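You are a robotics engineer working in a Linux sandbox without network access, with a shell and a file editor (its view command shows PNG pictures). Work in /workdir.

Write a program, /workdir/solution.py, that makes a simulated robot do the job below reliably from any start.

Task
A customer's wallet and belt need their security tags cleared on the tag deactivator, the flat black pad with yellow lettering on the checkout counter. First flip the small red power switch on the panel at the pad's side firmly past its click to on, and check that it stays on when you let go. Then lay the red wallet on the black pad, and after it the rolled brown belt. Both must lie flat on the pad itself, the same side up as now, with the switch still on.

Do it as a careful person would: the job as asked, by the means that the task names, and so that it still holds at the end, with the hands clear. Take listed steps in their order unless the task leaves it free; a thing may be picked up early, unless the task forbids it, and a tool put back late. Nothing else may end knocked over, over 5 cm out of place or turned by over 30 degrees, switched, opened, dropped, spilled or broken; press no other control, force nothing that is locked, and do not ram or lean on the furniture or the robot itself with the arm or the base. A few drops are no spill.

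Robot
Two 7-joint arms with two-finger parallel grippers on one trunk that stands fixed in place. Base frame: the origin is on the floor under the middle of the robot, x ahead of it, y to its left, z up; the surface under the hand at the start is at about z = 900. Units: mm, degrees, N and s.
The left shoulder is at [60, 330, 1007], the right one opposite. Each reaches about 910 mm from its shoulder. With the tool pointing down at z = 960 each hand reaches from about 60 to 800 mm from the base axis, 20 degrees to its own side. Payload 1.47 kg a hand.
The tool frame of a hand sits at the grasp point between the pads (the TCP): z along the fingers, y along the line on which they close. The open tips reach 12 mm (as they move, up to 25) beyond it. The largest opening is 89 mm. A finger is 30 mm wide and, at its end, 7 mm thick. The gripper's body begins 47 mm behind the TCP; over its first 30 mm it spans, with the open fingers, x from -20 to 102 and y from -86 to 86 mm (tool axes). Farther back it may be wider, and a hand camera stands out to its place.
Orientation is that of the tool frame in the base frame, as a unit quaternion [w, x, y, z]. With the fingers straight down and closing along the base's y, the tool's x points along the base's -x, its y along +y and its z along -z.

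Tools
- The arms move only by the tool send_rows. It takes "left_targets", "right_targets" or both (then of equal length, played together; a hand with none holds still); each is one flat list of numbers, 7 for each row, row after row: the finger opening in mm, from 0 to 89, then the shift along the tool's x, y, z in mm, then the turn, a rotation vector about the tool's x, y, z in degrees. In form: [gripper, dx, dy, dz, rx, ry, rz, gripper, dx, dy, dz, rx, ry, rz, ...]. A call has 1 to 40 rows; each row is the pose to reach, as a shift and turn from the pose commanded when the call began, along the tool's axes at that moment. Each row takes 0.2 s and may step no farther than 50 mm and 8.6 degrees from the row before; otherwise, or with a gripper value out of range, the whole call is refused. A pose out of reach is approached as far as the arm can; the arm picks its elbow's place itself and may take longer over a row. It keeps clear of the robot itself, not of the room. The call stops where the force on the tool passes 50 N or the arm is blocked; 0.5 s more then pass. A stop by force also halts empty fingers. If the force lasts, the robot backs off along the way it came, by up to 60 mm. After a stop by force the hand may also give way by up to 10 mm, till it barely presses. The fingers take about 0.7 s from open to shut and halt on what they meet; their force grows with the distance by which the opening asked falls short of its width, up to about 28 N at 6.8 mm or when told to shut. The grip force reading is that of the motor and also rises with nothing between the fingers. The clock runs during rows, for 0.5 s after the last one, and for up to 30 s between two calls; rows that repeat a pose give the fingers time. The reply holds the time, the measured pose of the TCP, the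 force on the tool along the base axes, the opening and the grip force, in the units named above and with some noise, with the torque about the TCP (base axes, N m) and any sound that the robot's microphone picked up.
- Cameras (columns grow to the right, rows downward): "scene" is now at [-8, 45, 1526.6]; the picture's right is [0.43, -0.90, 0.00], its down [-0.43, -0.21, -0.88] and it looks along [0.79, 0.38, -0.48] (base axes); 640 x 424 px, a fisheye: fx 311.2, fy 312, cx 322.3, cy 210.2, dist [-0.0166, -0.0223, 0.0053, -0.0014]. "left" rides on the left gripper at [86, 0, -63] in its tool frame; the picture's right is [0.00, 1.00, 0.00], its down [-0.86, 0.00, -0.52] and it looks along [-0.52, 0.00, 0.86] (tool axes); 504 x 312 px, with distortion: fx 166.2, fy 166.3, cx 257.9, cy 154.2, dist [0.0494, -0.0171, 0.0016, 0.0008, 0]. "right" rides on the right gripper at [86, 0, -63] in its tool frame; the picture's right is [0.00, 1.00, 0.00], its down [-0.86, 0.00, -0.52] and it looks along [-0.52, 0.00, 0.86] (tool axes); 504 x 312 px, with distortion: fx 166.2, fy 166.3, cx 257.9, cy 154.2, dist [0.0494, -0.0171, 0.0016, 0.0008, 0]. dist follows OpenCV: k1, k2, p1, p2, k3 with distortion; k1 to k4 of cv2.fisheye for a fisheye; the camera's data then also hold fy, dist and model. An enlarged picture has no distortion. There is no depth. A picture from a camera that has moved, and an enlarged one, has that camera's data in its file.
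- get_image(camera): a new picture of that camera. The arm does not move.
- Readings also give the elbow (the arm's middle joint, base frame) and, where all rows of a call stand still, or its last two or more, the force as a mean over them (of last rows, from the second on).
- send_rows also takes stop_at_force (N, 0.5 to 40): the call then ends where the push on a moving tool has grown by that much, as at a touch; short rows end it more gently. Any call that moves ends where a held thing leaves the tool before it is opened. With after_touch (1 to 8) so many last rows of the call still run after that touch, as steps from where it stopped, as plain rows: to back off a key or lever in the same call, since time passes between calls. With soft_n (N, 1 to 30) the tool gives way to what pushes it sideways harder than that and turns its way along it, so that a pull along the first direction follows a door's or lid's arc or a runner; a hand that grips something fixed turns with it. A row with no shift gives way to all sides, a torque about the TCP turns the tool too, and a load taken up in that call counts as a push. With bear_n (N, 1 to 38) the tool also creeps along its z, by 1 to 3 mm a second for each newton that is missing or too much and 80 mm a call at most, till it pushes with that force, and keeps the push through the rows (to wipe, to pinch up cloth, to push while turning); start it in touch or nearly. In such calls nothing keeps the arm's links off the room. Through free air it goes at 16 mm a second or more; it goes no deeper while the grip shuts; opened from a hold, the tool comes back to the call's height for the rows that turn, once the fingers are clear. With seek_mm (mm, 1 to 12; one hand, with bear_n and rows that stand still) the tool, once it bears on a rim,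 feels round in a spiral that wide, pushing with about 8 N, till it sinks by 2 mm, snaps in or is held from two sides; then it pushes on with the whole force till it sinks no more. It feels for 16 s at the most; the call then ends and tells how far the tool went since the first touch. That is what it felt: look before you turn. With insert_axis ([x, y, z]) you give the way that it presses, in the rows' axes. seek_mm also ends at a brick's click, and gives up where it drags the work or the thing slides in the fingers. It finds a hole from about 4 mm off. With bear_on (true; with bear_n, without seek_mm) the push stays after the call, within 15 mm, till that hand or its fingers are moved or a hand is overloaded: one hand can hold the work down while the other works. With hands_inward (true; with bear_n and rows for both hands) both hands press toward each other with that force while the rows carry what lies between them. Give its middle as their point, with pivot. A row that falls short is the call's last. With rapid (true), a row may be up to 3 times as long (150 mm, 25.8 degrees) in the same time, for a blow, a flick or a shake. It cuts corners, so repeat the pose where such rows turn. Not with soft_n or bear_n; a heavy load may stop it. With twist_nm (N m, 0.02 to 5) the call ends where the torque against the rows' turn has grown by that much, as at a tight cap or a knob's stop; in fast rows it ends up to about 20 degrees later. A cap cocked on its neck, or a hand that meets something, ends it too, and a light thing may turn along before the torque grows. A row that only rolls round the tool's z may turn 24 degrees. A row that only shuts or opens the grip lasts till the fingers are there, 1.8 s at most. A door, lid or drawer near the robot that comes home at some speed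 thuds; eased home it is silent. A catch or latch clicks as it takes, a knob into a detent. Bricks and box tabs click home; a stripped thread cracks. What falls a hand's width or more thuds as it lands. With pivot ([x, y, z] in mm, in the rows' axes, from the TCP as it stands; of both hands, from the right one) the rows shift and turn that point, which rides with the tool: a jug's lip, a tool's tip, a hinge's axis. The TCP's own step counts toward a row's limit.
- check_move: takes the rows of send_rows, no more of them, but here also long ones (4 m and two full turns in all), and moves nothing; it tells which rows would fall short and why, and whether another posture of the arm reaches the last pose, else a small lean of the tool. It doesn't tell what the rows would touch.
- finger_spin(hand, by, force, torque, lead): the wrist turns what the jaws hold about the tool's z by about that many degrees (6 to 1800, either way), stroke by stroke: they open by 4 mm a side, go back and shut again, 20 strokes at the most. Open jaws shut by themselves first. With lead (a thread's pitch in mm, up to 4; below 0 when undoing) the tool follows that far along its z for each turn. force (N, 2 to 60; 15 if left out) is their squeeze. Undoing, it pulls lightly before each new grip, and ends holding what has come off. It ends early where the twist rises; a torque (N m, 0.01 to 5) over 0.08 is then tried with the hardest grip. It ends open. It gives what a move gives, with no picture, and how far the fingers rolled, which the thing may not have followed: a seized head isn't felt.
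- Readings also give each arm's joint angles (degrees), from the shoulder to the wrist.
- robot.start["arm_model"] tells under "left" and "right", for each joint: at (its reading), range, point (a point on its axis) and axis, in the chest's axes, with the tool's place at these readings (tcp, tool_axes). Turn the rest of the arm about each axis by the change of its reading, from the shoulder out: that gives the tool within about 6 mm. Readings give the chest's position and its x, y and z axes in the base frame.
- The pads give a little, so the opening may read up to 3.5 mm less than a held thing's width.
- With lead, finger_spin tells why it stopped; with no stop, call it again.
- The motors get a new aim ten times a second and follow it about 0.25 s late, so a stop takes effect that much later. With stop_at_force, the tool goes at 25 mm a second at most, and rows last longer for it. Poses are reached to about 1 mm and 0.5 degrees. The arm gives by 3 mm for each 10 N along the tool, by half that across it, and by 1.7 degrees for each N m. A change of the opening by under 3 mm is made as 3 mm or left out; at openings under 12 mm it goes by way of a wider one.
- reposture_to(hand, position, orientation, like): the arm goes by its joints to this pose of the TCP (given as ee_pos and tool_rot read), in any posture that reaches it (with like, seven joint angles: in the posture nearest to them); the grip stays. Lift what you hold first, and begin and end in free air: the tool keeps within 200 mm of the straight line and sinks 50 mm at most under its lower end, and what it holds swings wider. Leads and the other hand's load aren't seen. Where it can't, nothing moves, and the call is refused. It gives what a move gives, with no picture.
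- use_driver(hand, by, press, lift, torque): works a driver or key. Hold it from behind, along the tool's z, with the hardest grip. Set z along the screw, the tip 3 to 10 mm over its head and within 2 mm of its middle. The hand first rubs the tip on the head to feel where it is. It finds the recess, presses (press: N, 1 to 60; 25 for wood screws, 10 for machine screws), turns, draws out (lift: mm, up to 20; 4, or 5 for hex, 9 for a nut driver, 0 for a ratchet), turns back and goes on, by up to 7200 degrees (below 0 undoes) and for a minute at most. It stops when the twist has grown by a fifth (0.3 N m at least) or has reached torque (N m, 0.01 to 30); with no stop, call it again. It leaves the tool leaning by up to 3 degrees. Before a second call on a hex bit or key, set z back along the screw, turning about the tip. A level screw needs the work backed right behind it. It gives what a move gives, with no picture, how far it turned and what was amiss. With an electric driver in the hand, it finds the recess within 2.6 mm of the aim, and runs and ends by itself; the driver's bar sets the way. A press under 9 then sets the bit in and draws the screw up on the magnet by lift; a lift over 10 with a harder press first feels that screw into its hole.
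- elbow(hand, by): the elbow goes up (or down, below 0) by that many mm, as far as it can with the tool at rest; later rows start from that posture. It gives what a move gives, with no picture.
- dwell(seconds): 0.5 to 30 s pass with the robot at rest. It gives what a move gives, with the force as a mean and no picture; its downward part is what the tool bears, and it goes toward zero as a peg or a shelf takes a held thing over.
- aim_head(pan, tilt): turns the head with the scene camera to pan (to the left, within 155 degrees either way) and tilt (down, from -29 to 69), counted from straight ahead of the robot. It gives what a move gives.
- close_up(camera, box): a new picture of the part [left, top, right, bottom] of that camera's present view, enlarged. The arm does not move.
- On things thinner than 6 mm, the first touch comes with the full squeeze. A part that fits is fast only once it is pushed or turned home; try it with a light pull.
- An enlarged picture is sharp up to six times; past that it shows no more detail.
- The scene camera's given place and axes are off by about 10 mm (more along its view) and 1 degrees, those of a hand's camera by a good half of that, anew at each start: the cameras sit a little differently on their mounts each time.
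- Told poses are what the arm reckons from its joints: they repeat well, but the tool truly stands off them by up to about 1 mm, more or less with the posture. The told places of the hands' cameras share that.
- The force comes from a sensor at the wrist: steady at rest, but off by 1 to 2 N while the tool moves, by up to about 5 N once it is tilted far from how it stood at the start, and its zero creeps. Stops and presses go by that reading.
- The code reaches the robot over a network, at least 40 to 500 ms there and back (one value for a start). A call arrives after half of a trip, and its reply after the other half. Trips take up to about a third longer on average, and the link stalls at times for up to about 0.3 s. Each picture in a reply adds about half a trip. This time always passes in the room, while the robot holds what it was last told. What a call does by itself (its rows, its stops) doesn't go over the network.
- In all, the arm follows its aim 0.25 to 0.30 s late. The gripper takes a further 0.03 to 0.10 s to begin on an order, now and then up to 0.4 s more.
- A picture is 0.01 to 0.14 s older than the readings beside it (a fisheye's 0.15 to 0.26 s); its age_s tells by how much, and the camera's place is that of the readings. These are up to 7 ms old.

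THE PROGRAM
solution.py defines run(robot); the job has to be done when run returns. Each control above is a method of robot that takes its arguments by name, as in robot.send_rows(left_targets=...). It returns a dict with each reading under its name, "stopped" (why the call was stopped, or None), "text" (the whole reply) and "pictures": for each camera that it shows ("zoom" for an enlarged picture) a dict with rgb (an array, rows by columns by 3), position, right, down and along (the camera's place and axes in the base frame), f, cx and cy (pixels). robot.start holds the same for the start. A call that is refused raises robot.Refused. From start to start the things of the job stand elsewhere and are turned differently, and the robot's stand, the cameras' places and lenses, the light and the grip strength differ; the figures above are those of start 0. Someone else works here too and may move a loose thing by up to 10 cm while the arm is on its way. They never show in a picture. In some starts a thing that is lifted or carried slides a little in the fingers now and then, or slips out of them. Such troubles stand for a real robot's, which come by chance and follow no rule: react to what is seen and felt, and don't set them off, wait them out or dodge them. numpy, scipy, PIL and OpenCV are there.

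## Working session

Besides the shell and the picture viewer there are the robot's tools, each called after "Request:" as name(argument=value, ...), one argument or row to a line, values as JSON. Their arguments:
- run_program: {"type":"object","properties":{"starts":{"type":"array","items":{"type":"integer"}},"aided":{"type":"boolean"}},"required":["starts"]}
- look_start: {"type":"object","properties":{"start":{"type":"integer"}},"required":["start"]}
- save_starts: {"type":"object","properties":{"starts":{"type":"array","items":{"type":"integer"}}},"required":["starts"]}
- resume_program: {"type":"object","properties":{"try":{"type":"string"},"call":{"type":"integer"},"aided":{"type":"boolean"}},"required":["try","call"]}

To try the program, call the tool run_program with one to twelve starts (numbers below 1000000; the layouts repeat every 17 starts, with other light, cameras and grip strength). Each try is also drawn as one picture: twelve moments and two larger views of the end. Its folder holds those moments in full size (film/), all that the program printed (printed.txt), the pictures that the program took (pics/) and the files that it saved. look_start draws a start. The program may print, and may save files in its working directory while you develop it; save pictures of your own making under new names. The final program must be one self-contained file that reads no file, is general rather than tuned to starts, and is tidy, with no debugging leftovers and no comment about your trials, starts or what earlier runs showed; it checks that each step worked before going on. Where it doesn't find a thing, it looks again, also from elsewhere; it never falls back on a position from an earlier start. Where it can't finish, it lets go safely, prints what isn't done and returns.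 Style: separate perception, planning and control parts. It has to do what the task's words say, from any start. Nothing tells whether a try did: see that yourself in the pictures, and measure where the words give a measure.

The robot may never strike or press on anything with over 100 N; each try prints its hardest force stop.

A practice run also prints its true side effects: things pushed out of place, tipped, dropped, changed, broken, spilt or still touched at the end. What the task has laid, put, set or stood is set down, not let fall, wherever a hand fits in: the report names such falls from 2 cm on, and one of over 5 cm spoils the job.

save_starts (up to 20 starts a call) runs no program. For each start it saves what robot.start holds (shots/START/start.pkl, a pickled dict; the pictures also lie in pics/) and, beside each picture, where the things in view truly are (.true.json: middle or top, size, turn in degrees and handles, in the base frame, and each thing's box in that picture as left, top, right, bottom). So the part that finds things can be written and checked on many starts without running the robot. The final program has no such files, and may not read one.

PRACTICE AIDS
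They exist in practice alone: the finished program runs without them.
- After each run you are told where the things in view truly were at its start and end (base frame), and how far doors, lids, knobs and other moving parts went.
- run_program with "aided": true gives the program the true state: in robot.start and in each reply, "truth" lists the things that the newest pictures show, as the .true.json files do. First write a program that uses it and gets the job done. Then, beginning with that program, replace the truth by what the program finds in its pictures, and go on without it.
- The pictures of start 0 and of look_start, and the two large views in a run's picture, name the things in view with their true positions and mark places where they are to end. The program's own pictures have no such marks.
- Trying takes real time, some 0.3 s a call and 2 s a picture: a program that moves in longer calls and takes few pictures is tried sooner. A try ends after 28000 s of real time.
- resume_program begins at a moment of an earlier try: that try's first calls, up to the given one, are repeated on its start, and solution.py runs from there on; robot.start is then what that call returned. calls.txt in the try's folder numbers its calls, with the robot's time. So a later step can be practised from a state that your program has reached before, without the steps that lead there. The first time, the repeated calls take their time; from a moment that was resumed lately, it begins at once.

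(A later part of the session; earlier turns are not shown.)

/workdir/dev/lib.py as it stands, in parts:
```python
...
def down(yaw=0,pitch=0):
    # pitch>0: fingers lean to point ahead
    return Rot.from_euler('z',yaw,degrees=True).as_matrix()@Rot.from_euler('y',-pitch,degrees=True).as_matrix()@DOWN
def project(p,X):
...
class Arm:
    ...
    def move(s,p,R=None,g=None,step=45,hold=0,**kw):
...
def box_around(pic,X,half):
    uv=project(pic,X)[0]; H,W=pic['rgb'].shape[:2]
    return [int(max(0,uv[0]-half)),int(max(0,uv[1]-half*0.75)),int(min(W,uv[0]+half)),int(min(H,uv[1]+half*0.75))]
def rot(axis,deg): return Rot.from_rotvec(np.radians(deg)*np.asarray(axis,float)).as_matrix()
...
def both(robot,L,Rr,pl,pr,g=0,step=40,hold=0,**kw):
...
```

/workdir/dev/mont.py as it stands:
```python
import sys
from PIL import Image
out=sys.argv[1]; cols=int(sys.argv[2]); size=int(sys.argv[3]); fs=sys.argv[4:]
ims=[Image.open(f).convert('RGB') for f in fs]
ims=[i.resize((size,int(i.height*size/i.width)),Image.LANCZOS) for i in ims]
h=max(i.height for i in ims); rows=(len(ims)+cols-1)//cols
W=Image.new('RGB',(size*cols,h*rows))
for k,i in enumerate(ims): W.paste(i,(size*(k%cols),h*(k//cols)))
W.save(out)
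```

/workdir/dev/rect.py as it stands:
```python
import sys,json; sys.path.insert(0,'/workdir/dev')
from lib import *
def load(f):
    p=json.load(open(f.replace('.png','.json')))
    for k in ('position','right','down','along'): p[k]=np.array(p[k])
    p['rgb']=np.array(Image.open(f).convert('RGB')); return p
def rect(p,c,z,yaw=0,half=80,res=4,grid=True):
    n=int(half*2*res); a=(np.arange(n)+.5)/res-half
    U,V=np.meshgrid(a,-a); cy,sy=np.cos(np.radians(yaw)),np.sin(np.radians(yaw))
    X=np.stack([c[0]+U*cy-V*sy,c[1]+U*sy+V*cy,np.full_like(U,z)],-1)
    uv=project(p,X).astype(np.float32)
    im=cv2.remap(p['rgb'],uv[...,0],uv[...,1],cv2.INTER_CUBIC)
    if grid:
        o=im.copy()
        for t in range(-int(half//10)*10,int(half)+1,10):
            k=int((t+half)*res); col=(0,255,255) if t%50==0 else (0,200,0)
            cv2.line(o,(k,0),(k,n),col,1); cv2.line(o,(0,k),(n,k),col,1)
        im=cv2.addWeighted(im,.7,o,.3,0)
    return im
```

Request:
run_program(
  starts=[3],
  aided=true,
)

```text
start 3: the program ran to its end; ended at 37 s after 38 calls; force stops 0; side effects: none; picture: runs/009_start3/film.png
truly, at the start (base frame, mm): tagged wallet middle [521.0, 3.0, 909.0], turned 115.0 degrees; tag deactivator pad top [760.0, 80.0, 922.0], turned -90.0 degrees; tagged belt middle [338.0, -71.0, 917.0], turned -21.0 degrees; priced polish tin middle [550.0, 150.0, 912.0], turned -90.0 degrees
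truly, at the end (base frame, mm): tag deactivator power switch middle [704.0, -95.0, 964.0], turned to -25.0 degrees (shut -25.0, open 25.0); tagged wallet middle [716.0, 20.0, 931.0], turned 90.0 degrees; tag deactivator pad top [760.0, 80.0, 922.0], turned -90.0 degrees; tagged belt middle [338.0, -71.0, 917.0], turned -21.0 degrees; priced polish tin middle [550.0, 150.0, 912.0], turned -90.0 degrees
truly, parts that move: tag deactivator power switch turns from -25 (shut) to 25 (open) degrees: -25 at the start, -25 to -25 on the way, -25 at the end
 0.1] F [-3.2, 6.9, 1.7] [3.4, -6.1, 0.8] 0.0 None
[521.   3.] 25 47.5 912 errL [-0.6  3.2  0.6] errR [ 3.1 -4.4  0.1] F [-4.1, 8.6, 2.1] [3.7, -7.3, 1.1] 0.0 None
[521.   3.] 25 46.5 912 errL [-0.7  4.   0.6] errR [ 3.7 -5.   0.2] F [-4.7, 9.4, 2.7] [4.8, -8.3, 1.1] 0.0 None
[521.   3.] 25 46.5 957 errL [-1.3  4.  -1.5] errR [ 2.7 -5.1 -0.6] F [-3.2, 8.1, -0.2] [3.6, -7.2, 0.4] 0.0 None
{'name': 'tagged wallet', 'centre': [521.0, 2.0, 953.0], 'size': [113.0, 90.0, 19.0], 'yaw': 115.0, 'tilt': 0, 'foot_top_z': [943.0, 963.0]}
[545.   5.] 22 46.5 957 errL [-0.9  4.2 -2. ] errR [ 2.9 -4.4 -0.7] F [-2.9, 8.5, 0.0] [3.2, -8.2, 0.3] 0.0 None
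[570.   7.] 19 46.5 957 errL [-0.2  4.5 -1.4] errR [ 2.9 -4.6 -0.6] F [-2.7, 8.2, -0.2] [2.9, -7.6, 0.6] 0.0 None
[594.   9.] 16 46.5 957 errL [ 0.2  5.2 -1.8] errR [ 2.2 -4.5 -0.3] F [-2.4, 8.1, 0.1] [2.6, -7.7, 0.8] 0.0 None
[618.  12.] 12 46.5 957 errL [ 0.5  4.9 -0.9] errR [ 1.9 -5.2 -1.6] F [-2.3, 8.0, -0.6] [2.0, -7.2, 0.6] 0.0 None
[642.  14.] 9 46.5 957 errL [ 0.5  5.3 -0.8] errR [ 2.  -5.2 -0.2] F [-1.2, 7.8, -0.2] [1.5, -7.4, 0.4] 0.0 None
[666.  16.] 6 46.5 957 errL [ 1.3  5.4 -0.4] errR [ 2.1 -5.2 -1. ] F [-0.8, 7.6, -0.1] [1.1, -7.1, 0.5] 0.0 None
[691.  18.] 3 46.5 957 errL [ 1.1  5.7 -0.6] errR [ 1.9 -4.7 -0.6] F [-0.4, 7.1, -0.6] [0.6, -6.7, 0.8] 0.0 None
[715.  20.] 0 46.5 957 errL [ 1.6  6.2 -0.7] errR [ 1.3 -4.2 -0.6] F [-0.3, 7.3, -0.1] [0.7, -7.2, 0.5] 0.0 None
{'name': 'tagged wallet', 'centre': [716.0, 21.0, 954.0], 'size': [113.0, 90.0, 19.0], 'yaw': 90.0, 'tilt': 0, 'foot_top_z': [944.0, 963.0]}
[715.  20.] 0 46.5 925 errL [ 2.1  7.5 16.9] errR [ 2.1 -5.7 17.9] F [-0.2, 3.2, -0.3] [0.3, -2.7, 0.2] 0.0 stopped in row 7 (right hand): the force on the tool changed by as much as was asked; the commanded pose now lies on the row's line, as far along as the tool got
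{'name': 'tagged wallet', 'centre': [717.0, 21.0, 940.0], 'size': [113.0, 90.0, 19.0], 'yaw': 90.0, 'tilt': 0, 'foot_top_z': [930.0, 950.0]}
[715.  20.] 0 66.5 942.4 errL [-0.3 -1.5  0.8] errR [-0.8  2.9  1.9] F [0.0, 0.1, -0.1] [-0.1, 3.1, 2.8] 0.0 None
{'name': 'tagged wallet', 'centre': [716.0, 20.0, 931.0], 'size': [113.0, 90.0, 19.0], 'yaw': 90.0, 'tilt': 0, 'foot_top_z': [922.0, 941.0]}
[695.  20.] 0 66.5 1002.4 errL [-0.4 -0.7  0.7] errR [-0.3  0.8  0.3] F [-0.3, 0.5, 0.4] [0.4, 0.2, 0.9] 0.0 None
{'name': 'tagged wallet', 'centre': [716.0, 20.0, 931.0], 'size': [113.0, 90.0, 19.0], 'yaw': 90.0, 'tilt': 0, 'foot_top_z': [922.0, 941.0]}
```

```bash
cd /workdir; cat $(ls -d runs/* | tail -1)/printed.txt | head -c 3500
```

```text
[521.   3.] 25 116.5 1050 errL [-0.4  0.5  0.4] errR [-0.2  0.3 -0.4] F [-0.4, 0.1, 0.5] [0.0, 0.5, 0.9] 0.0 None
[521.   3.] 25 68.5 980 errL [-0.  -0.2  0.4] errR [-0.5  0.7 -0.3] F [-0.3, 0.3, 0.2] [0.1, 0.4, 0.8] 0.0 None
[521.   3.] 25 68.5 940 errL [-0.4  0.8 -0.2] errR [-0.3  1.5  0.3] F [-0.2, 0.5, 0.2] [0.0, 0.6, 1.1] 0.0 None
[521.   3.] 25 68.5 940 errL [-0.2  0.5  0. ] errR [-0.6  0.6 -0.3] F [0.0, 0.2, 0.3] [0.3, 0.6, 1.0] 0.0 None
{'name': 'tagged wallet', 'centre': [521.0, 3.0, 909.0], 'size': [113.0, 90.0, 19.0], 'yaw': 115.0, 'tilt': 0, 'foot_top_z': [900.0, 919.0]}
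[521.   3.] 25 68.5 912 errL [-0.5  0.2 -0.1] errR [-0.4  1.  -0.3] F [-0.1, 0.3, 0.5] [0.1, 0.6, 1.0] 0.0 None
[521.   3.] 25 58.5 912 errL [-0.3 -0.2  0.4] errR [-0.3  0.2 -0.1] F [-0.1, 0.3, 0.1] [0.2, 0.5, 0.8] 0.0 None
[521.   3.] 25 56.5 912 errL [ 0.2 -0.1  0.3] errR [0.1 0.7 0. ] F [-0.3, 0.3, 0.2] [0.2, 0.3, 0.7] 0.0 None
[521.   3.] 25 55.5 912 errL [0.  0.  0.4] errR [-0.3  0.4  0. ] F [-0.2, 1.0, 0.1] [0.4, 0.0, 0.9] 0.0 None
[521.   3.] 25 54.5 912 errL [-0.6  0.   0.3] errR [ 0.  -0.  -0.2] F [-0.8, 1.9, -0.1] [0.7, -1.1, 0.8] 0.0 None
[521.   3.] 25 53.5 912 errL [0.4 0.6 0.1] errR [ 0.6 -0.5 -0.2] F [-0.7, 2.5, -0.1] [1.3, -1.8, 0.7] 0.0 None
[521.   3.] 25 52.5 912 errL [-0.1  1.3  0.1] errR [ 0.3 -0.6  0. ] F [-1.3, 3.4, 0.4] [1.7, -2.8, 0.8] 0.0 None
[521.   3.] 25 51.5 912 errL [-0.4  1.4  0.3] errR [ 0.6 -1.5  0. ] F [-1.6, 4.1, 0.5] [2.1, -3.4, 0.7] 0.0 None
[521.   3.] 25 50.5 912 errL [-0.6  1.8  0.3] errR [ 1.  -2.1  0. ] F [-2.4, 5.2, 0.9] [2.2, -4.3, 0.9] 0.0 None
[521.   3.] 25 49.5 912 errL [-0.4  2.2  0.4] errR [ 2.  -2.5  0.2] F [-2.5, 6.4, 1.3] [2.6, -5.8, 1.2] 0.0 None
[521.   3.] 25 48.5 912 errL [-0.6  2.7  0.4] errR [ 2.4 -3.5  0.1] F [-3.2, 6.9, 1.7] [3.4, -6.1, 0.8] 0.0 None
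[521.   3.] 25 47.5 912 errL [-0.6  3.2  0.6] errR [ 3.1 -4.4  0.1] F [-4.1, 8.6, 2.1] [3.7, -7.3, 1.1] 0.0 None
[521.   3.] 25 46.5 912 errL [-0.7  4.   0.6] errR [ 3.7 -5.   0.2] F [-4.7, 9.4, 2.7] [4.8, -8.3, 1.1] 0.0 None
[521.   3.] 25 46.5 957 errL [-1.3  4.  -1.5] errR [ 2.7 -5.1 -0.6] F [-3.2, 8.1, -0.2] [3.6, -7.2, 0.4] 0.0 None
{'name': 'tagged wallet', 'centre': [521.0, 2.0, 953.0], 'size': [113.0, 90.0, 19.0], 'yaw': 115.0, 'tilt': 0, 'foot_top_z': [943.0, 963.0]}
[545.   5.] 22 46.5 957 errL [-0.9  4.2 -2. ] errR [ 2.9 -4.4 -0.7] F [-2.9, 8.5, 0.0] [3.2, -8.2, 0.3] 0.0 None
[570.   7.] 19 46.5 957 errL [-0.2  4.5 -1.4] errR [ 2.9 -4.6 -0.6] F [-2.7, 8.2, -0.2] [2.9, -7.6, 0.6] 0.0 None
[594.   9.] 16 46.5 957 errL [ 0.2  5.2 -1.8] errR [ 2.2 -4.5 -0.3] F [-2.4, 8.1, 0.1] [2.6, -7.7, 0.8] 0.0 None
[618.  12.] 12 46.5 957 errL [ 0.5  4.9 -0.9] errR [ 1.9 -5.2 -1.6] F [-2.3, 8.0, -0.6] [2.0, -7.2, 0.6] 0.0 None
[642.  14.] 9 46.5 957 errL [ 0.5  5.3 -0.8] errR [ 2.  -5.2 -0.2] F [-1.2, 7.8, -0.2] [1.5, -7.4, 0.4] 0.0 None
[666.  16.] 6 46.5 957 errL [ 1.3  5.4 -0.4] errR [ 2.1 -5.2 -1. ] F [-0.8, 7.6, -0.1] [1.1, -7.1, 0.5] 0.0 None
[691.  18.] 3 46.5 957 errL [ 1.1  5.7 -0.6] errR [ 1.9 -4.7 -0.6] F [-0.4, 7.1, -0.6] [0.6, -6.7, 0.8] 0.0 None
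[715.  20.] 0 46.5 957 errL [ 1.6  6.2 -0.7] errR [ 1.3 -4.2 -0.6] F [-0.3, 7.3, -0.1] [0.7, -7.2, 0.5] 0.0 None
{'name': 'tagged wallet', 'centre': [716.0, 21.0, 954.0], 'size': [113.0, 90.0, 19.0], 'yaw': 90.0, 'tilt': 0, 'foot_top_z': [944.0, 963.0]}
[715.  20.] 0 46.5 925 errL [ 2.1  7.5 16.9] errR [ 2.1 -5.7 17.9] F [-0.2, 3.2, -0.3] [0.3, -2.7, 0.2] 0.0 stopped in row 7 (right hand): the force o
```

```bash
cd /workdir; cat > dev/e8.py <<'E'
def truth(robot,cam,name):
    r=robot.get_image(camera=cam)
    return {t['name']:t for t in r['truth']}.get(name)
def run(robot):
    T={t['name']:t for t in robot.start['truth']}
    L=Arm(robot,'left');Rr=Arm(robot,'right')
    robot.aim_head(pan=0,tilt=45)
    both(robot,L,Rr,([300,350,1150],down(90)),([300,-330,1200],down(-90)),g=89)
    both(robot,L,Rr,([300,350,1150],down(180)),([300,-330,1200],down(-180)),g=89)
    sc=robot.get_image(camera='scene')['pictures']['scene']
    P=T['tag deactivator pad']['top']; S=np.array([P[0]-50,P[1]-175,950.])
    robot.close_up(camera='scene',box=box_around(sc,S,60))
    R=down(180,22)
    tip=np.array([-0,0,24.]); edge=np.array([15,0,24.])
    def at(x,z): return np.array([S[0]+x,S[1],z])-R@edge
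    Rr.move(at(-90,1060),R,g=0)
    pic=robot.get_image(camera='right')['pictures']['right']
    Rr.move(at(-35,1000),R,g=0)
    pic=robot.get_image(camera='right')['pictures']['right']
    robot.close_up(camera='right',box=box_around(pic,S,60))
    Rr.move(at(-30,968),step=10)
    robot.close_up(camera='scene',box=box_around(sc,S,60))
    for x in range(-16,12,2):
        r=Rr.move(at(x,968),step=2); print(x,[ (k,r[k]) for k in r if 'sound' in k or 'hear' in k],[t['now'] for t in r['truth'] if 'switch' in t['name']], r['text'].split('\n')[-1])
        if r['right_contact_force'][0]<-25: break
    pic=robot.get_image(camera='right')['pictures']['right']
    Rr.move(at(-35,968),step=10)
    Rr.move(at(-35,1000),R,g=0)
    pic=robot.get_image(camera='right')['pictures']['right']
    robot.close_up(camera='right',box=box_around(pic,S,60))
    Rr.move([300,-330,1200],down(180))
    robot.close_up(camera='scene',box=box_around(sc,S,60))
    # finger pictures
    for g in (89,45):
        L.move([420,60,1000] if g==89 else [420,60,990],down(180),g=g,hold=4)
        pic=robot.get_image(camera='left')['pictures']['left']
        robot.close_up(camera='left',box=[130,140,380,295])
E
cat dev/lib.py dev/e8.py > solution.py
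```

```text
(no output)
```

Request:
run_program(
  starts=[12],
  aided=true,
)

```text
start 12: the program crashed; ended at 14 s after 10 calls; force stops 0; side effects: none; picture: runs/010_start12/film.png
truly, at the start (base frame, mm): tagged wallet middle [409.0, 227.0, 909.0], turned -79.0 degrees; tag deactivator pad top [760.0, 80.0, 922.0], turned -90.0 degrees; tagged belt middle [580.0, 14.0, 917.0], turned -6.0 degrees; priced polish tin middle [587.0, 220.0, 912.0], turned -90.0 degrees
truly, at the end (base frame, mm): tag deactivator power switch middle [704.0, -95.0, 964.0], turned to -25.0 degrees (shut -25.0, open 25.0); tagged wallet middle [409.0, 227.0, 909.0], turned -79.0 degrees; tag deactivator pad top [760.0, 80.0, 922.0], turned -90.0 degrees; tagged belt middle [580.0, 14.0, 917.0], turned -6.0 degrees; priced polish tin middle [587.0, 220.0, 912.0], turned -90.0 degrees
truly, parts that move: cash register clear key slides from 0 (shut) to 5 (open) mm: -0 at the start, -0 to -0 on the way, -0 at the end; tag deactivator power switch turns from -25 (shut) to 25 (open) degrees: -25 at the start, -25 to -25 on the way, -25 at the end
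left to [ 300  350 1150] at [ 300.7  350.1 1150.2] F [0.1, 0.1, 0.0] [-0.01, 0.02, -0.01] [28.1, -45.6, -17.0, 121.4, -12.2, 102.6, -76.6]
right to [ 300 -330 1200] at [ 300.1 -330.6 1199.2] F [-0.3, -0.1, 0.1] [0.02, -0.04, -0.01] [11.4, -38.4, -6.0, 110.7, -3.6, 107.7, -84.3]
  t 4.7 None
left to [ 300  350 1150] at [ 300.3  349.6 1149.9] F [0.1, -0.2, -0.1] [0.03, 0.01, -0.02] [-0.1, -42.2, -2.4, 121.9, -1.7, 100.4, -2.1]
right to [ 300 -330 1200] at [ 300.3 -330.  1199.9] F [-0.3, -0.1, 0.0] [0.03, -0.04, -0.01] [-17.1, -39.0, 8.5, 110.6, 5.7, 107.8, -8.7]
  t 7.9 None
right to [ 615.1  -95.  1087.9] at [ 564.8 -131.5 1104.5] F [-0.2, 0.0, 0.5] open 0.0 22.2 None [12.7, 48.8, 26.1, 20.9, -11.7, 128.8, 27.2] t 11.8
right to [ 670.1  -95.  1027.9] at [ 567.1 -131.5 1101.2] F [-0.1, -0.1, 0.6] open 0.0 21.6 None [12.0, 45.7, 21.8, 27.1, -7.5, 125.5, 26.4] t 13.2
Traceback (most recent call last):
  File "solution.py", line 89, in run
    robot.close_up(camera='right',box=box_around(pic,S,60))
    ~~~~~~~~~~~~~~^^^^^^^^^^^^^^^^^^^^^^^^^^^^^^^^^^^^^^^^^
Refused: -95 is not a number from 0 to 312
```

```bash
cd /workdir; d=$(ls -d runs/* | tail -1); cat $d/printed.txt | head -c 3000;  ls $d/pics | grep png | tr '\n' ' '; python3 dev/mont.py pics/m.png 4 480 $(ls $d/pics/*.png | tail -n +4 | head -16)
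```

```text
left to [ 300  350 1150] at [ 300.7  350.1 1150.2] F [0.1, 0.1, 0.0] [-0.01, 0.02, -0.01] [28.1, -45.6, -17.0, 121.4, -12.2, 102.6, -76.6]
right to [ 300 -330 1200] at [ 300.1 -330.6 1199.2] F [-0.3, -0.1, 0.1] [0.02, -0.04, -0.01] [11.4, -38.4, -6.0, 110.7, -3.6, 107.7, -84.3]
  t 4.7 None
left to [ 300  350 1150] at [ 300.3  349.6 1149.9] F [0.1, -0.2, -0.1] [0.03, 0.01, -0.02] [-0.1, -42.2, -2.4, 121.9, -1.7, 100.4, -2.1]
right to [ 300 -330 1200] at [ 300.3 -330.  1199.9] F [-0.3, -0.1, 0.0] [0.03, -0.04, -0.01] [-17.1, -39.0, 8.5, 110.6, 5.7, 107.8, -8.7]
  t 7.9 None
right to [ 615.1  -95.  1087.9] at [ 564.8 -131.5 1104.5] F [-0.2, 0.0, 0.5] open 0.0 22.2 None [12.7, 48.8, 26.1, 20.9, -11.7, 128.8, 27.2] t 11.8
right to [ 670.1  -95.  1027.9] at [ 567.1 -131.5 1101.2] F [-0.1, -0.1, 0.6] open 0.0 21.6 None [12.0, 45.7, 21.8, 27.1, -7.5, 125.5, 26.4] t 13.2
Traceback (most recent call last):
  File "solution.py", line 89, in run
    robot.close_up(camera='right',box=box_around(pic,S,60))
    ~~~~~~~~~~~~~~^^^^^^^^^^^^^^^^^^^^^^^^^^^^^^^^^^^^^^^^^
Refused: -95 is not a number from 0 to 312
000_left.png 000_right.png 000_scene.png 005_scene.png 006_zoom.png 008_right.png 011_right.png 
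```

View /workdir/pics/m.png

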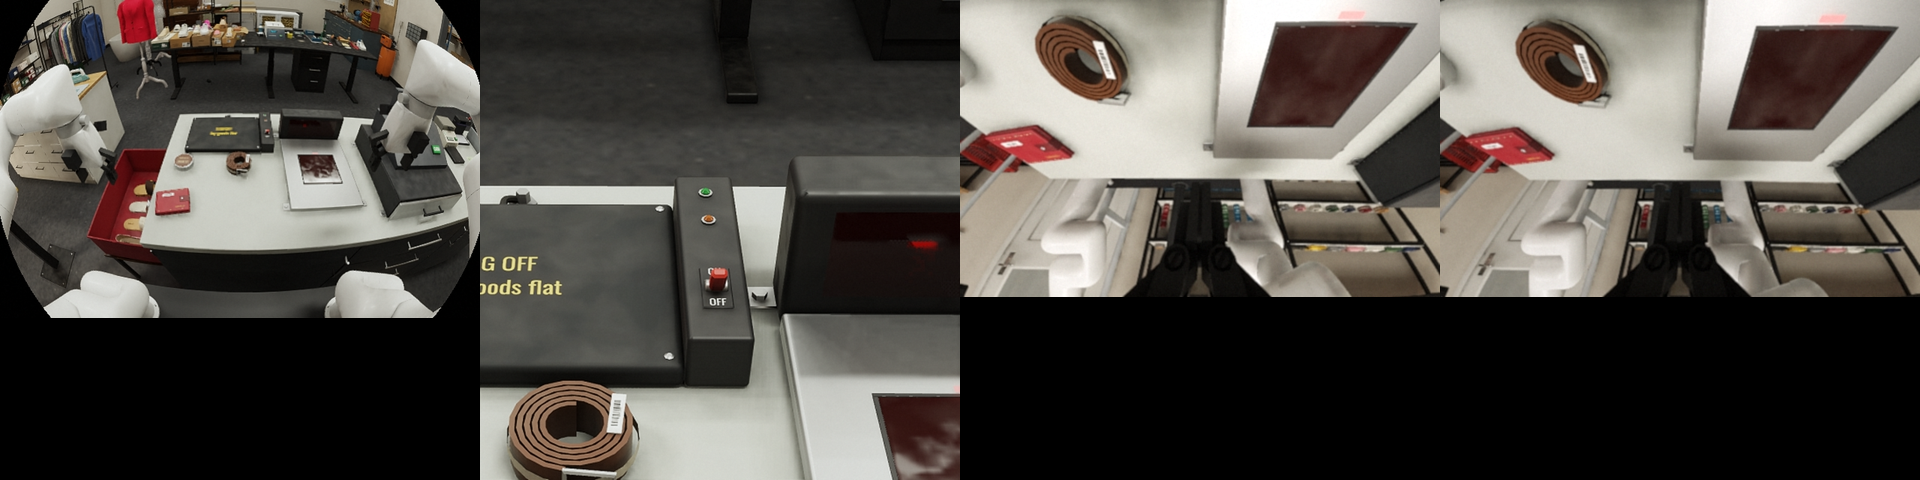

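```bash
cd /workdir; sed -i 's/R=down(180,22)/R=down(180,-22)/' dev/e8.py; cat dev/lib.py dev/e8.py > solution.py
```

```text
(no output)
```

Request:
run_program(
  starts=[12],
  aided=true,
)

```text
start 12: the program ran to its end; ended at 48 s after 39 calls; force stops 0; side effects: none; picture: runs/011_start12/film.png
truly, at the start (base frame, mm): tagged wallet middle [409.0, 227.0, 909.0], turned -79.0 degrees; tag deactivator pad top [760.0, 80.0, 922.0], turned -90.0 degrees; tagged belt middle [580.0, 14.0, 917.0], turned -6.0 degrees; priced polish tin middle [587.0, 220.0, 912.0], turned -90.0 degrees
truly, at the end (base frame, mm): tagged wallet middle [409.0, 227.0, 909.0], turned -79.0 degrees; tagged belt middle [580.0, 14.0, 917.0], turned -6.0 degrees; priced polish tin middle [587.0, 220.0, 912.0], turned -90.0 degrees
truly, parts that move: cash register clear key slides from 0 (shut) to 5 (open) mm: -0 at the start, -0 to -0 on the way, -0 at the end; tag deactivator power switch turns from -25 (shut) to 25 (open) degrees: -25 at the start, -25 to 25 on the way, 25 at the end
[676.9 -94.4 985.7] F [-7.0, -0.9, 0.5] open 0.0 22.6 None [-7.6, 27.4, 38.6, 89.9, -33.2, 51.9, 41.9] t 23.9
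-8 [] [-17.6] head pan, tilt: [0.0, 44.9]
right to [681.1 -95.  984.6] at [679.8 -94.5 986.7] F [-3.9, -0.2, 0.8] open 0.0 21.9 None [-7.5, 27.8, 38.4, 89.3, -33.4, 51.9, 41.8] t 25.0
-6 [] [-8.7] head pan, tilt: [0.0, 44.9]
right to [683.1 -95.  984.6] at [681.9 -94.6 987.3] F [-4.0, -0.4, 1.2] open 0.0 22.1 None [-7.3, 28.1, 38.3, 88.7, -33.5, 52.1, 41.7] t 26.0
-4 [] [-2.5] head pan, tilt: [0.0, 44.9]
right to [685.1 -95.  984.6] at [685.4 -95.  986.1] F [0.3, -0.2, -0.6] open 0.0 22.3 None [-7.0, 28.7, 38.1, 88.0, -33.7, 52.3, 41.6] t 27.0
-2 [('heard', 'click')] [25.0] heard: click
right to [687.1 -95.  984.6] at [687.5 -94.9 986.1] F [0.1, -0.2, -0.5] open 0.0 22.5 None [-6.8, 29.2, 37.9, 87.3, -33.9, 52.5, 41.5] t 28.0
0 [] [25.0] head pan, tilt: [0.0, 44.9]
right to [689.1 -95.  984.6] at [689.7 -95.  986.5] F [0.0, -0.3, -0.3] open 0.0 22.5 None [-6.6, 29.6, 37.8, 86.7, -34.0, 52.7, 41.4] t 29.1
2 [] [25.0] head pan, tilt: [0.0, 44.9]
right to [691.1 -95.  984.6] at [691.4 -95.  986. ] F [-1.1, -0.4, 0.1] open 0.0 22.2 None [-6.4, 29.9, 37.7, 86.2, -34.0, 52.9, 41.3] t 30.1
4 [] [25.0] head pan, tilt: [0.0, 44.9]
right to [693.1 -95.  984.6] at [691.5 -94.9 986.1] F [-6.0, -1.7, 0.8] open 0.0 21.8 None [-6.2, 30.1, 37.6, 85.8, -34.0, 53.3, 41.2] t 31.1
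6 [] [25.0] head pan, tilt: [0.0, 44.9]
right to [695.1 -95.  984.6] at [691.6 -94.9 986.2] F [-11.9, -3.5, 1.9] open 0.0 22.0 None [-6.1, 30.4, 37.6, 85.4, -33.9, 53.8, 41.0] t 32.2
8 [] [25.0] head pan, tilt: [0.0, 44.9]
right to [697.1 -95.  984.6] at [691.9 -94.8 986.3] F [-25.9, -7.8, 6.3] open 0.0 21.9 None [-5.6, 30.9, 37.4, 84.4, -33.9, 54.8, 40.9] t 33.6
10 [] [25.0] head pan, tilt: [0.0, 44.9]
right to [652.1 -95.  984.6] at [661.1 -96.3 981. ] F [0.0, -0.3, -0.6] open 0.0 22.6 None [-8.7, 24.0, 38.6, 95.2, -32.1, 49.1, 42.6] t 35.6
right to [ 652.1  -95.  1016.6] at [ 652.4  -94.6 1017.7] F [0.0, -0.1, -0.6] open 0.0 21.9 None [-9.5, 20.7, 39.9, 93.7, -28.7, 52.8, 40.3] t 36.8
right to [ 300 -330 1200] at [ 299.5 -329.6 1199.4] F [0.0, 0.1, -0.3] open 0.0 22.6 None [-22.4, -40.0, 11.0, 111.0, 7.6, 107.9, -11.8] t 40.7
left to [ 420   60 1000] at [420.   60.3 999.7] F [-0.1, -0.1, 0.0] open 88.8 0.1 None [6.6, -5.5, 29.1, 116.8, 2.8, 68.2, 34.5] t 44.3
left to [420  60 990] at [420.3  60.1 990.1] F [0.0, 0.2, 0.3] open 45.1 0.1 None [6.7, -5.1, 29.2, 118.0, 2.7, 66.6, 34.7] t 47.1
```

```bash
cd /workdir; d=$(ls -d runs/* | tail -1); cat $d/printed.txt | tail -n +7 | cut -c1-130| head -c 3000;  ls $d/pics | grep png | tr '\n' ' '; python3 dev/mont.py pics/m.png 4 480 $(ls $d/pics/*.png | tail -n +6 | head -16)
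```

```text
right to [ 597.1  -95.  1076.6] at [ 596.5  -94.1 1075.8] F [-0.2, -0.1, -0.6] open 0.0 22.2 None [-13.2, 7.6, 42.9, 98.8, -18.4, 
right to [ 652.1  -95.  1016.6] at [ 652.9  -96.2 1017.6] F [0.0, -0.1, -0.5] open 0.0 21.6 None [-10.8, 21.2, 41.6, 93.4, -29.6, 
right to [657.1 -95.  984.6] at [657.1 -95.7 985.9] F [0.1, -0.1, -0.4] open 0.0 22.6 None [-9.8, 23.3, 39.9, 95.6, -32.0, 49.6, 4
right to [671.1 -95.  984.6] at [671.4 -95.1 985.3] F [0.2, -0.1, -0.2] open 0.0 22.5 None [-8.4, 26.1, 38.9, 91.9, -33.0, 50.9, 4
-16 [] [-25.0] head pan, tilt: [0.0, 44.9]
right to [673.1 -95.  984.6] at [673.4 -95.  984.9] F [0.1, -0.3, -0.2] open 0.0 22.5 None [-8.2, 26.5, 38.8, 91.4, -33.1, 51.1, 4
-14 [] [-25.0] head pan, tilt: [0.0, 44.9]
right to [675.1 -95.  984.6] at [674.3 -94.6 985. ] F [-3.1, -0.6, -0.3] open 0.0 21.4 None [-8.0, 26.8, 38.7, 90.9, -33.2, 51.3, 
-12 [] [-24.1] head pan, tilt: [0.0, 44.9]
right to [677.1 -95.  984.6] at [675.2 -94.5 985.4] F [-5.9, -0.7, 0.1] open 0.0 22.6 None [-7.8, 27.1, 38.7, 90.4, -33.2, 51.7, 4
-10 [] [-21.6] head pan, tilt: [0.0, 44.9]
right to [679.1 -95.  984.6] at [676.9 -94.4 985.7] F [-7.0, -0.9, 0.5] open 0.0 22.6 None [-7.6, 27.4, 38.6, 89.9, -33.2, 51.9, 4
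-8 [] [-17.6] head pan, tilt: [0.0, 44.9]
right to [681.1 -95.  984.6] at [679.8 -94.5 986.7] F [-3.9, -0.2, 0.8] open 0.0 21.9 None [-7.5, 27.8, 38.4, 89.3, -33.4, 51.9, 4
-6 [] [-8.7] head pan, tilt: [0.0, 44.9]
right to [683.1 -95.  984.6] at [681.9 -94.6 987.3] F [-4.0, -0.4, 1.2] open 0.0 22.1 None [-7.3, 28.1, 38.3, 88.7, -33.5, 52.1, 4
-4 [] [-2.5] head pan, tilt: [0.0, 44.9]
right to [685.1 -95.  984.6] at [685.4 -95.  986.1] F [0.3, -0.2, -0.6] open 0.0 22.3 None [-7.0, 28.7, 38.1, 88.0, -33.7, 52.3, 4
-2 [('heard', 'click')] [25.0] heard: click
right to [687.1 -95.  984.6] at [687.5 -94.9 986.1] F [0.1, -0.2, -0.5] open 0.0 22.5 None [-6.8, 29.2, 37.9, 87.3, -33.9, 52.5, 4
0 [] [25.0] head pan, tilt: [0.0, 44.9]
right to [689.1 -95.  984.6] at [689.7 -95.  986.5] F [0.0, -0.3, -0.3] open 0.0 22.5 None [-6.6, 29.6, 37.8, 86.7, -34.0, 52.7, 4
2 [] [25.0] head pan, tilt: [0.0, 44.9]
right to [691.1 -95.  984.6] at [691.4 -95.  986. ] F [-1.1, -0.4, 0.1] open 0.0 22.2 None [-6.4, 29.9, 37.7, 86.2, -34.0, 52.9, 4
4 [] [25.0] head pan, tilt: [0.0, 44.9]
right to [693.1 -95.  984.6] at [691.5 -94.9 986.1] F [-6.0, -1.7, 0.8] open 0.0 21.8 None [-6.2, 30.1, 37.6, 85.8, -34.0, 53.3, 4
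6 [] [25.0] head pan, tilt: [0.0, 44.9]
right to [695.1 -95.  984.6] at [691.6 -94.9 986.2] F [-11.9, -3.5, 1.9] open 0.0 22.0 None [-6.1, 30.4, 37.6, 85.4, -33.9, 53.8, 
8 [] [25.0] head pan, tilt: [0.0, 44.9]
right to [697.1 -95.  984.6] at [691.9 -94.8 986.3] F [-25.9, -7.8, 6.3] open 0.0 21.9 None [-5.6, 30.9, 37.4, 84.4, -33.9, 54.8, 
10 [] [25.0] head pan, tilt: [0.0, 44.9]
right to [652.1 -95.  984.6] at [661.1 -96.3 981. ] F [0.0, -0.3, -0.6] open 0.0 22.6 None [-8.7, 24.0, 38.6, 95.2, -32.1, 49.1, 4
right to [ 652.1  -95.  1016.6] at [ 652.4  -94.6 1017.7] F [000_left.png 000_right.png 000_scene.png 005_scene.png 006_zoom.png 008_right.png 011_right.png 012_zoom.png 014_zoom.png 032_right.png 036_right.png 037_zoom.png 040_zoom.png 042_left.png 043_zoom.png 046_left.png 047_zoom.png 
```

View /workdir/pics/m.png

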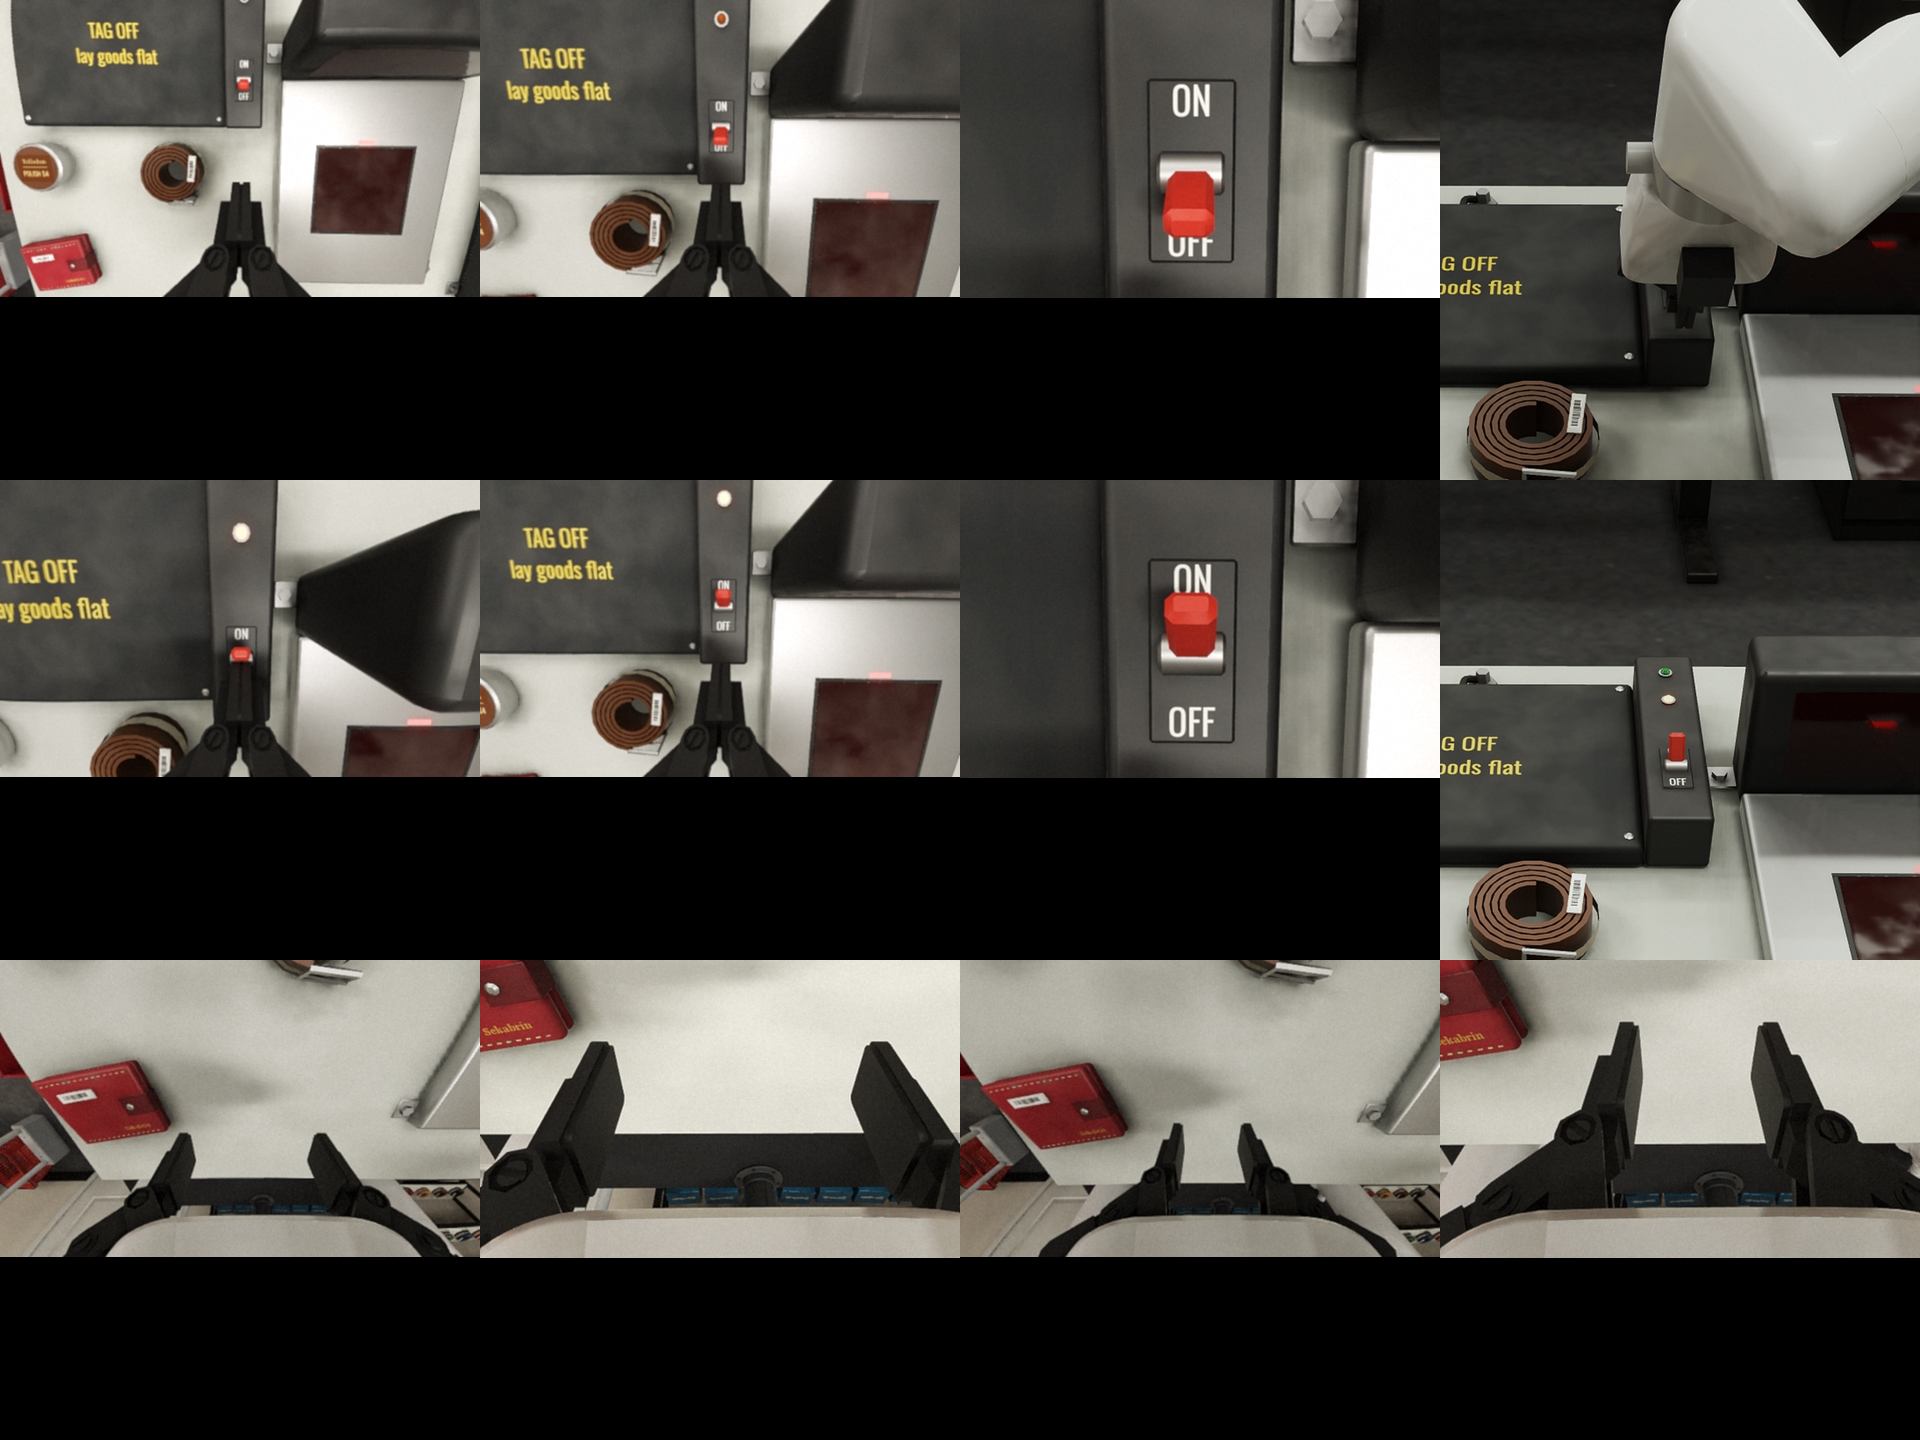

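```bash
cd /workdir; python3 -c "
import sys; sys.path.insert(0,'dev')
from rect import *
d='runs/011_start12/pics/'
out=[]
for f,tcp,o,tip in (('043_zoom.png',[420,60.3,999.7],88.8,11.7),('047_zoom.png',[420.3,60.1,990.1],45.1,21.5)):
    p=load(d+f); print({k:v for k,v in p.items() if k!='rgb'},p['rgb'].shape)
    im=cv2.resize((255*(p['rgb']/255.)**0.55).astype(np.uint8),None,fx=2.5,fy=2.5,interpolation=cv2.INTER_CUBIC)
    R=down(180)
    for s in (1,-1):
        for y in (o/2,o/2+7):
            P=np.array([[15,s*y,tip-25],[15,s*y,tip],[-15,s*y,tip],[-15,s*y,tip-25]])@R.T+tcp
            cv2.polylines(im,[np.int32((project(p,P)+.5)*2.5)],False,(0,255,0),1)
    out.append(im[100:700])
Image.fromarray(np.vstack(out)).save('pics/m.png')
"
```

```text
{'position': array([ 505.4,   59.3, 1061. ]), 'right': array([-0.0032, -1.    , -0.0024]), 'down': array([-0.8556,  0.0014,  0.5176]), 'along': array([-0.5176,  0.0037, -0.8556]), 'f': 342.3, 'cx': 258.0, 'cy': 30.1, 'age_s': 0.048} (313, 504, 3)
{'position': array([ 505.4,   59.5, 1051.2]), 'right': array([-0.0026, -1.    , -0.0022]), 'down': array([-0.8556,  0.0011,  0.5176]), 'along': array([-0.5176,  0.0032, -0.8556]), 'f': 342.3, 'cx': 258.0, 'cy': 30.1, 'age_s': 0.034} (313, 504, 3)
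```

View /workdir/pics/m.png

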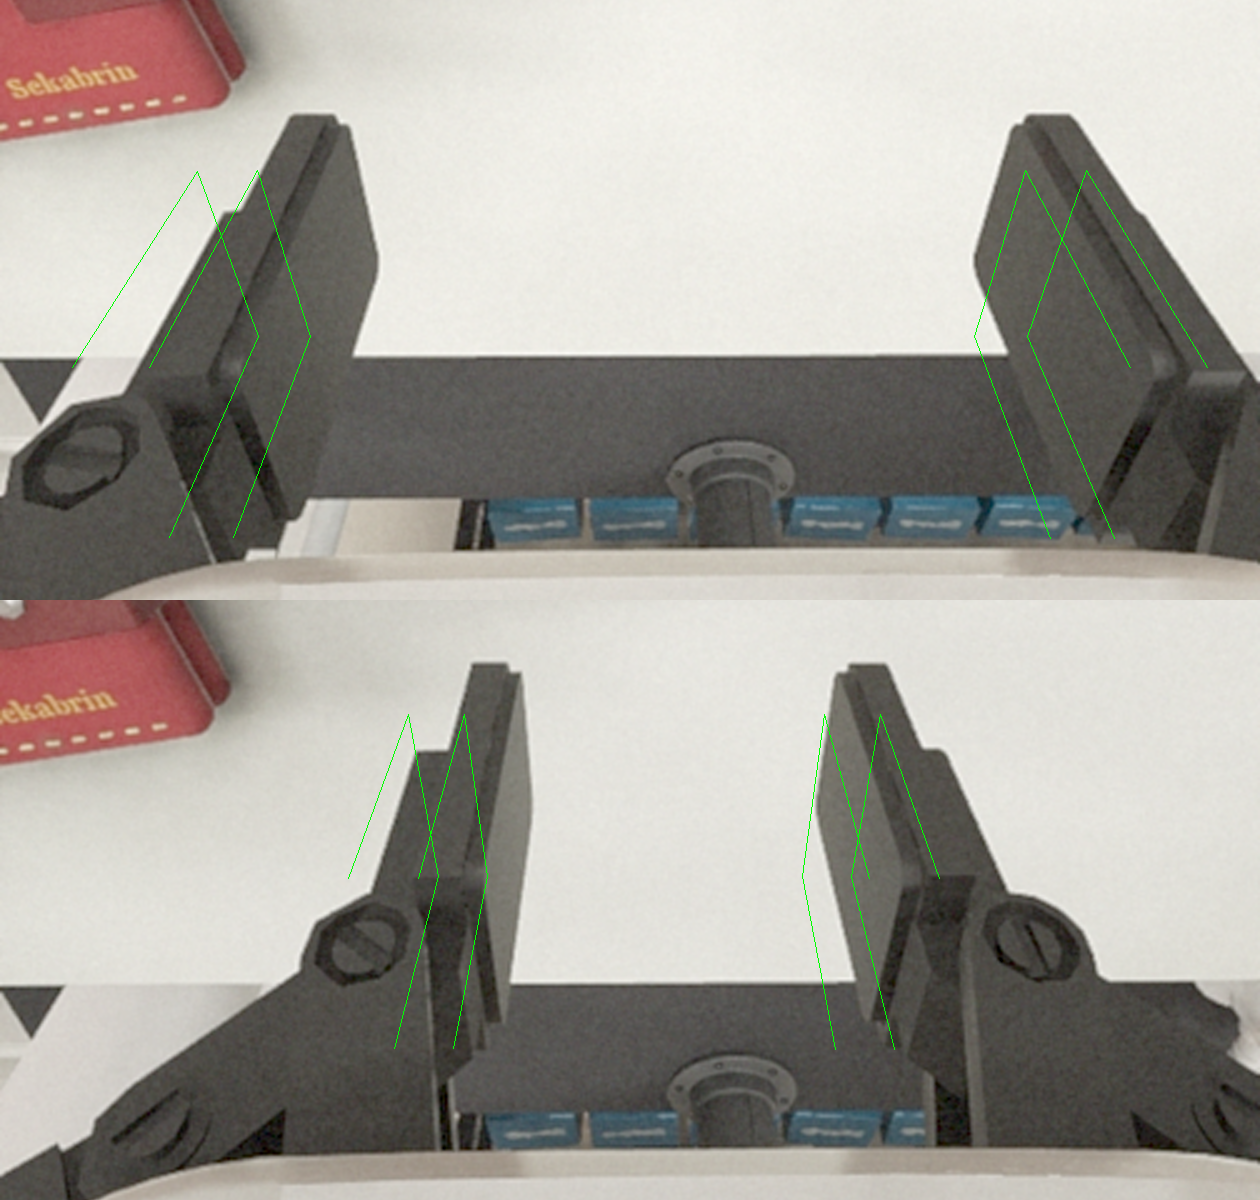

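```bash
cd /workdir; cat > dev/e9.py <<'E'
AHEAD=np.diag([1.,-1,-1])
def axes(yaw,pitch=0,lean=0): return rot([0,0,1],yaw)@rot([0,1,0],-pitch)@rot([1,0,0],lean)@AHEAD
def run(robot):
    T={t['name']:t for t in robot.start['truth']}
    L=Arm(robot,'left');Rr=Arm(robot,'right')
    robot.aim_head(pan=3,tilt=45)
    both(robot,L,Rr,([300,350,1200],down(90)),([300,-330,1200],down(-90)),g=89)
    both(robot,L,Rr,([300,380,1200],down(180)),([300,-350,1200],down(-180)),g=89)
    log=[]
    def keep(tag,r,hand=None):
        p=list(r['pictures'].values())[0]
        log.append(dict(tag=tag,pic=p,hand=hand,truth=r.get('truth'),reading={k:v for k,v in (A.last.items() if hand else []) if k.startswith(hand)},r={k:v for k,v in r.items() if k not in('pictures','truth')}))
    keep('scene',robot.get_image(camera='scene'))
    keep('scene_zoom',robot.close_up(camera='scene',box=[170,90,470,390]))
    P=T['tag deactivator pad']['top']
    for A in (Rr,L):
        home=A.p.copy()
        for k,(dx,dy,z,yaw,pitch,g) in enumerate([(-290,0,1040,0,25,89),(-290,0,1040,0,25,50),(-200,-30,1060,50,20,89),(-250,0,1100,100,10,89),(-300,0,1150,0,30,89),(-200,60,1030,-50,30,89),(-260,0,1070,-100,5,89),(-130,0,1050,0,30,89)]):
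            A.move([P[0]+dx,P[1]+dy,z],axes(yaw,pitch),g=g,hold=4)
            if k<2: keep(f'finger{g}',robot.close_up(camera=A.h,box=[130,150,380,305]),A.h)
            if k!=1: keep('view',robot.get_image(camera=A.h),A.h)
        A.move(home,down(180))
    pickle.dump(log,open('log.pkl','wb'))
E
cat dev/lib.py dev/e9.py > solution.py
```

```text
(no output)
```

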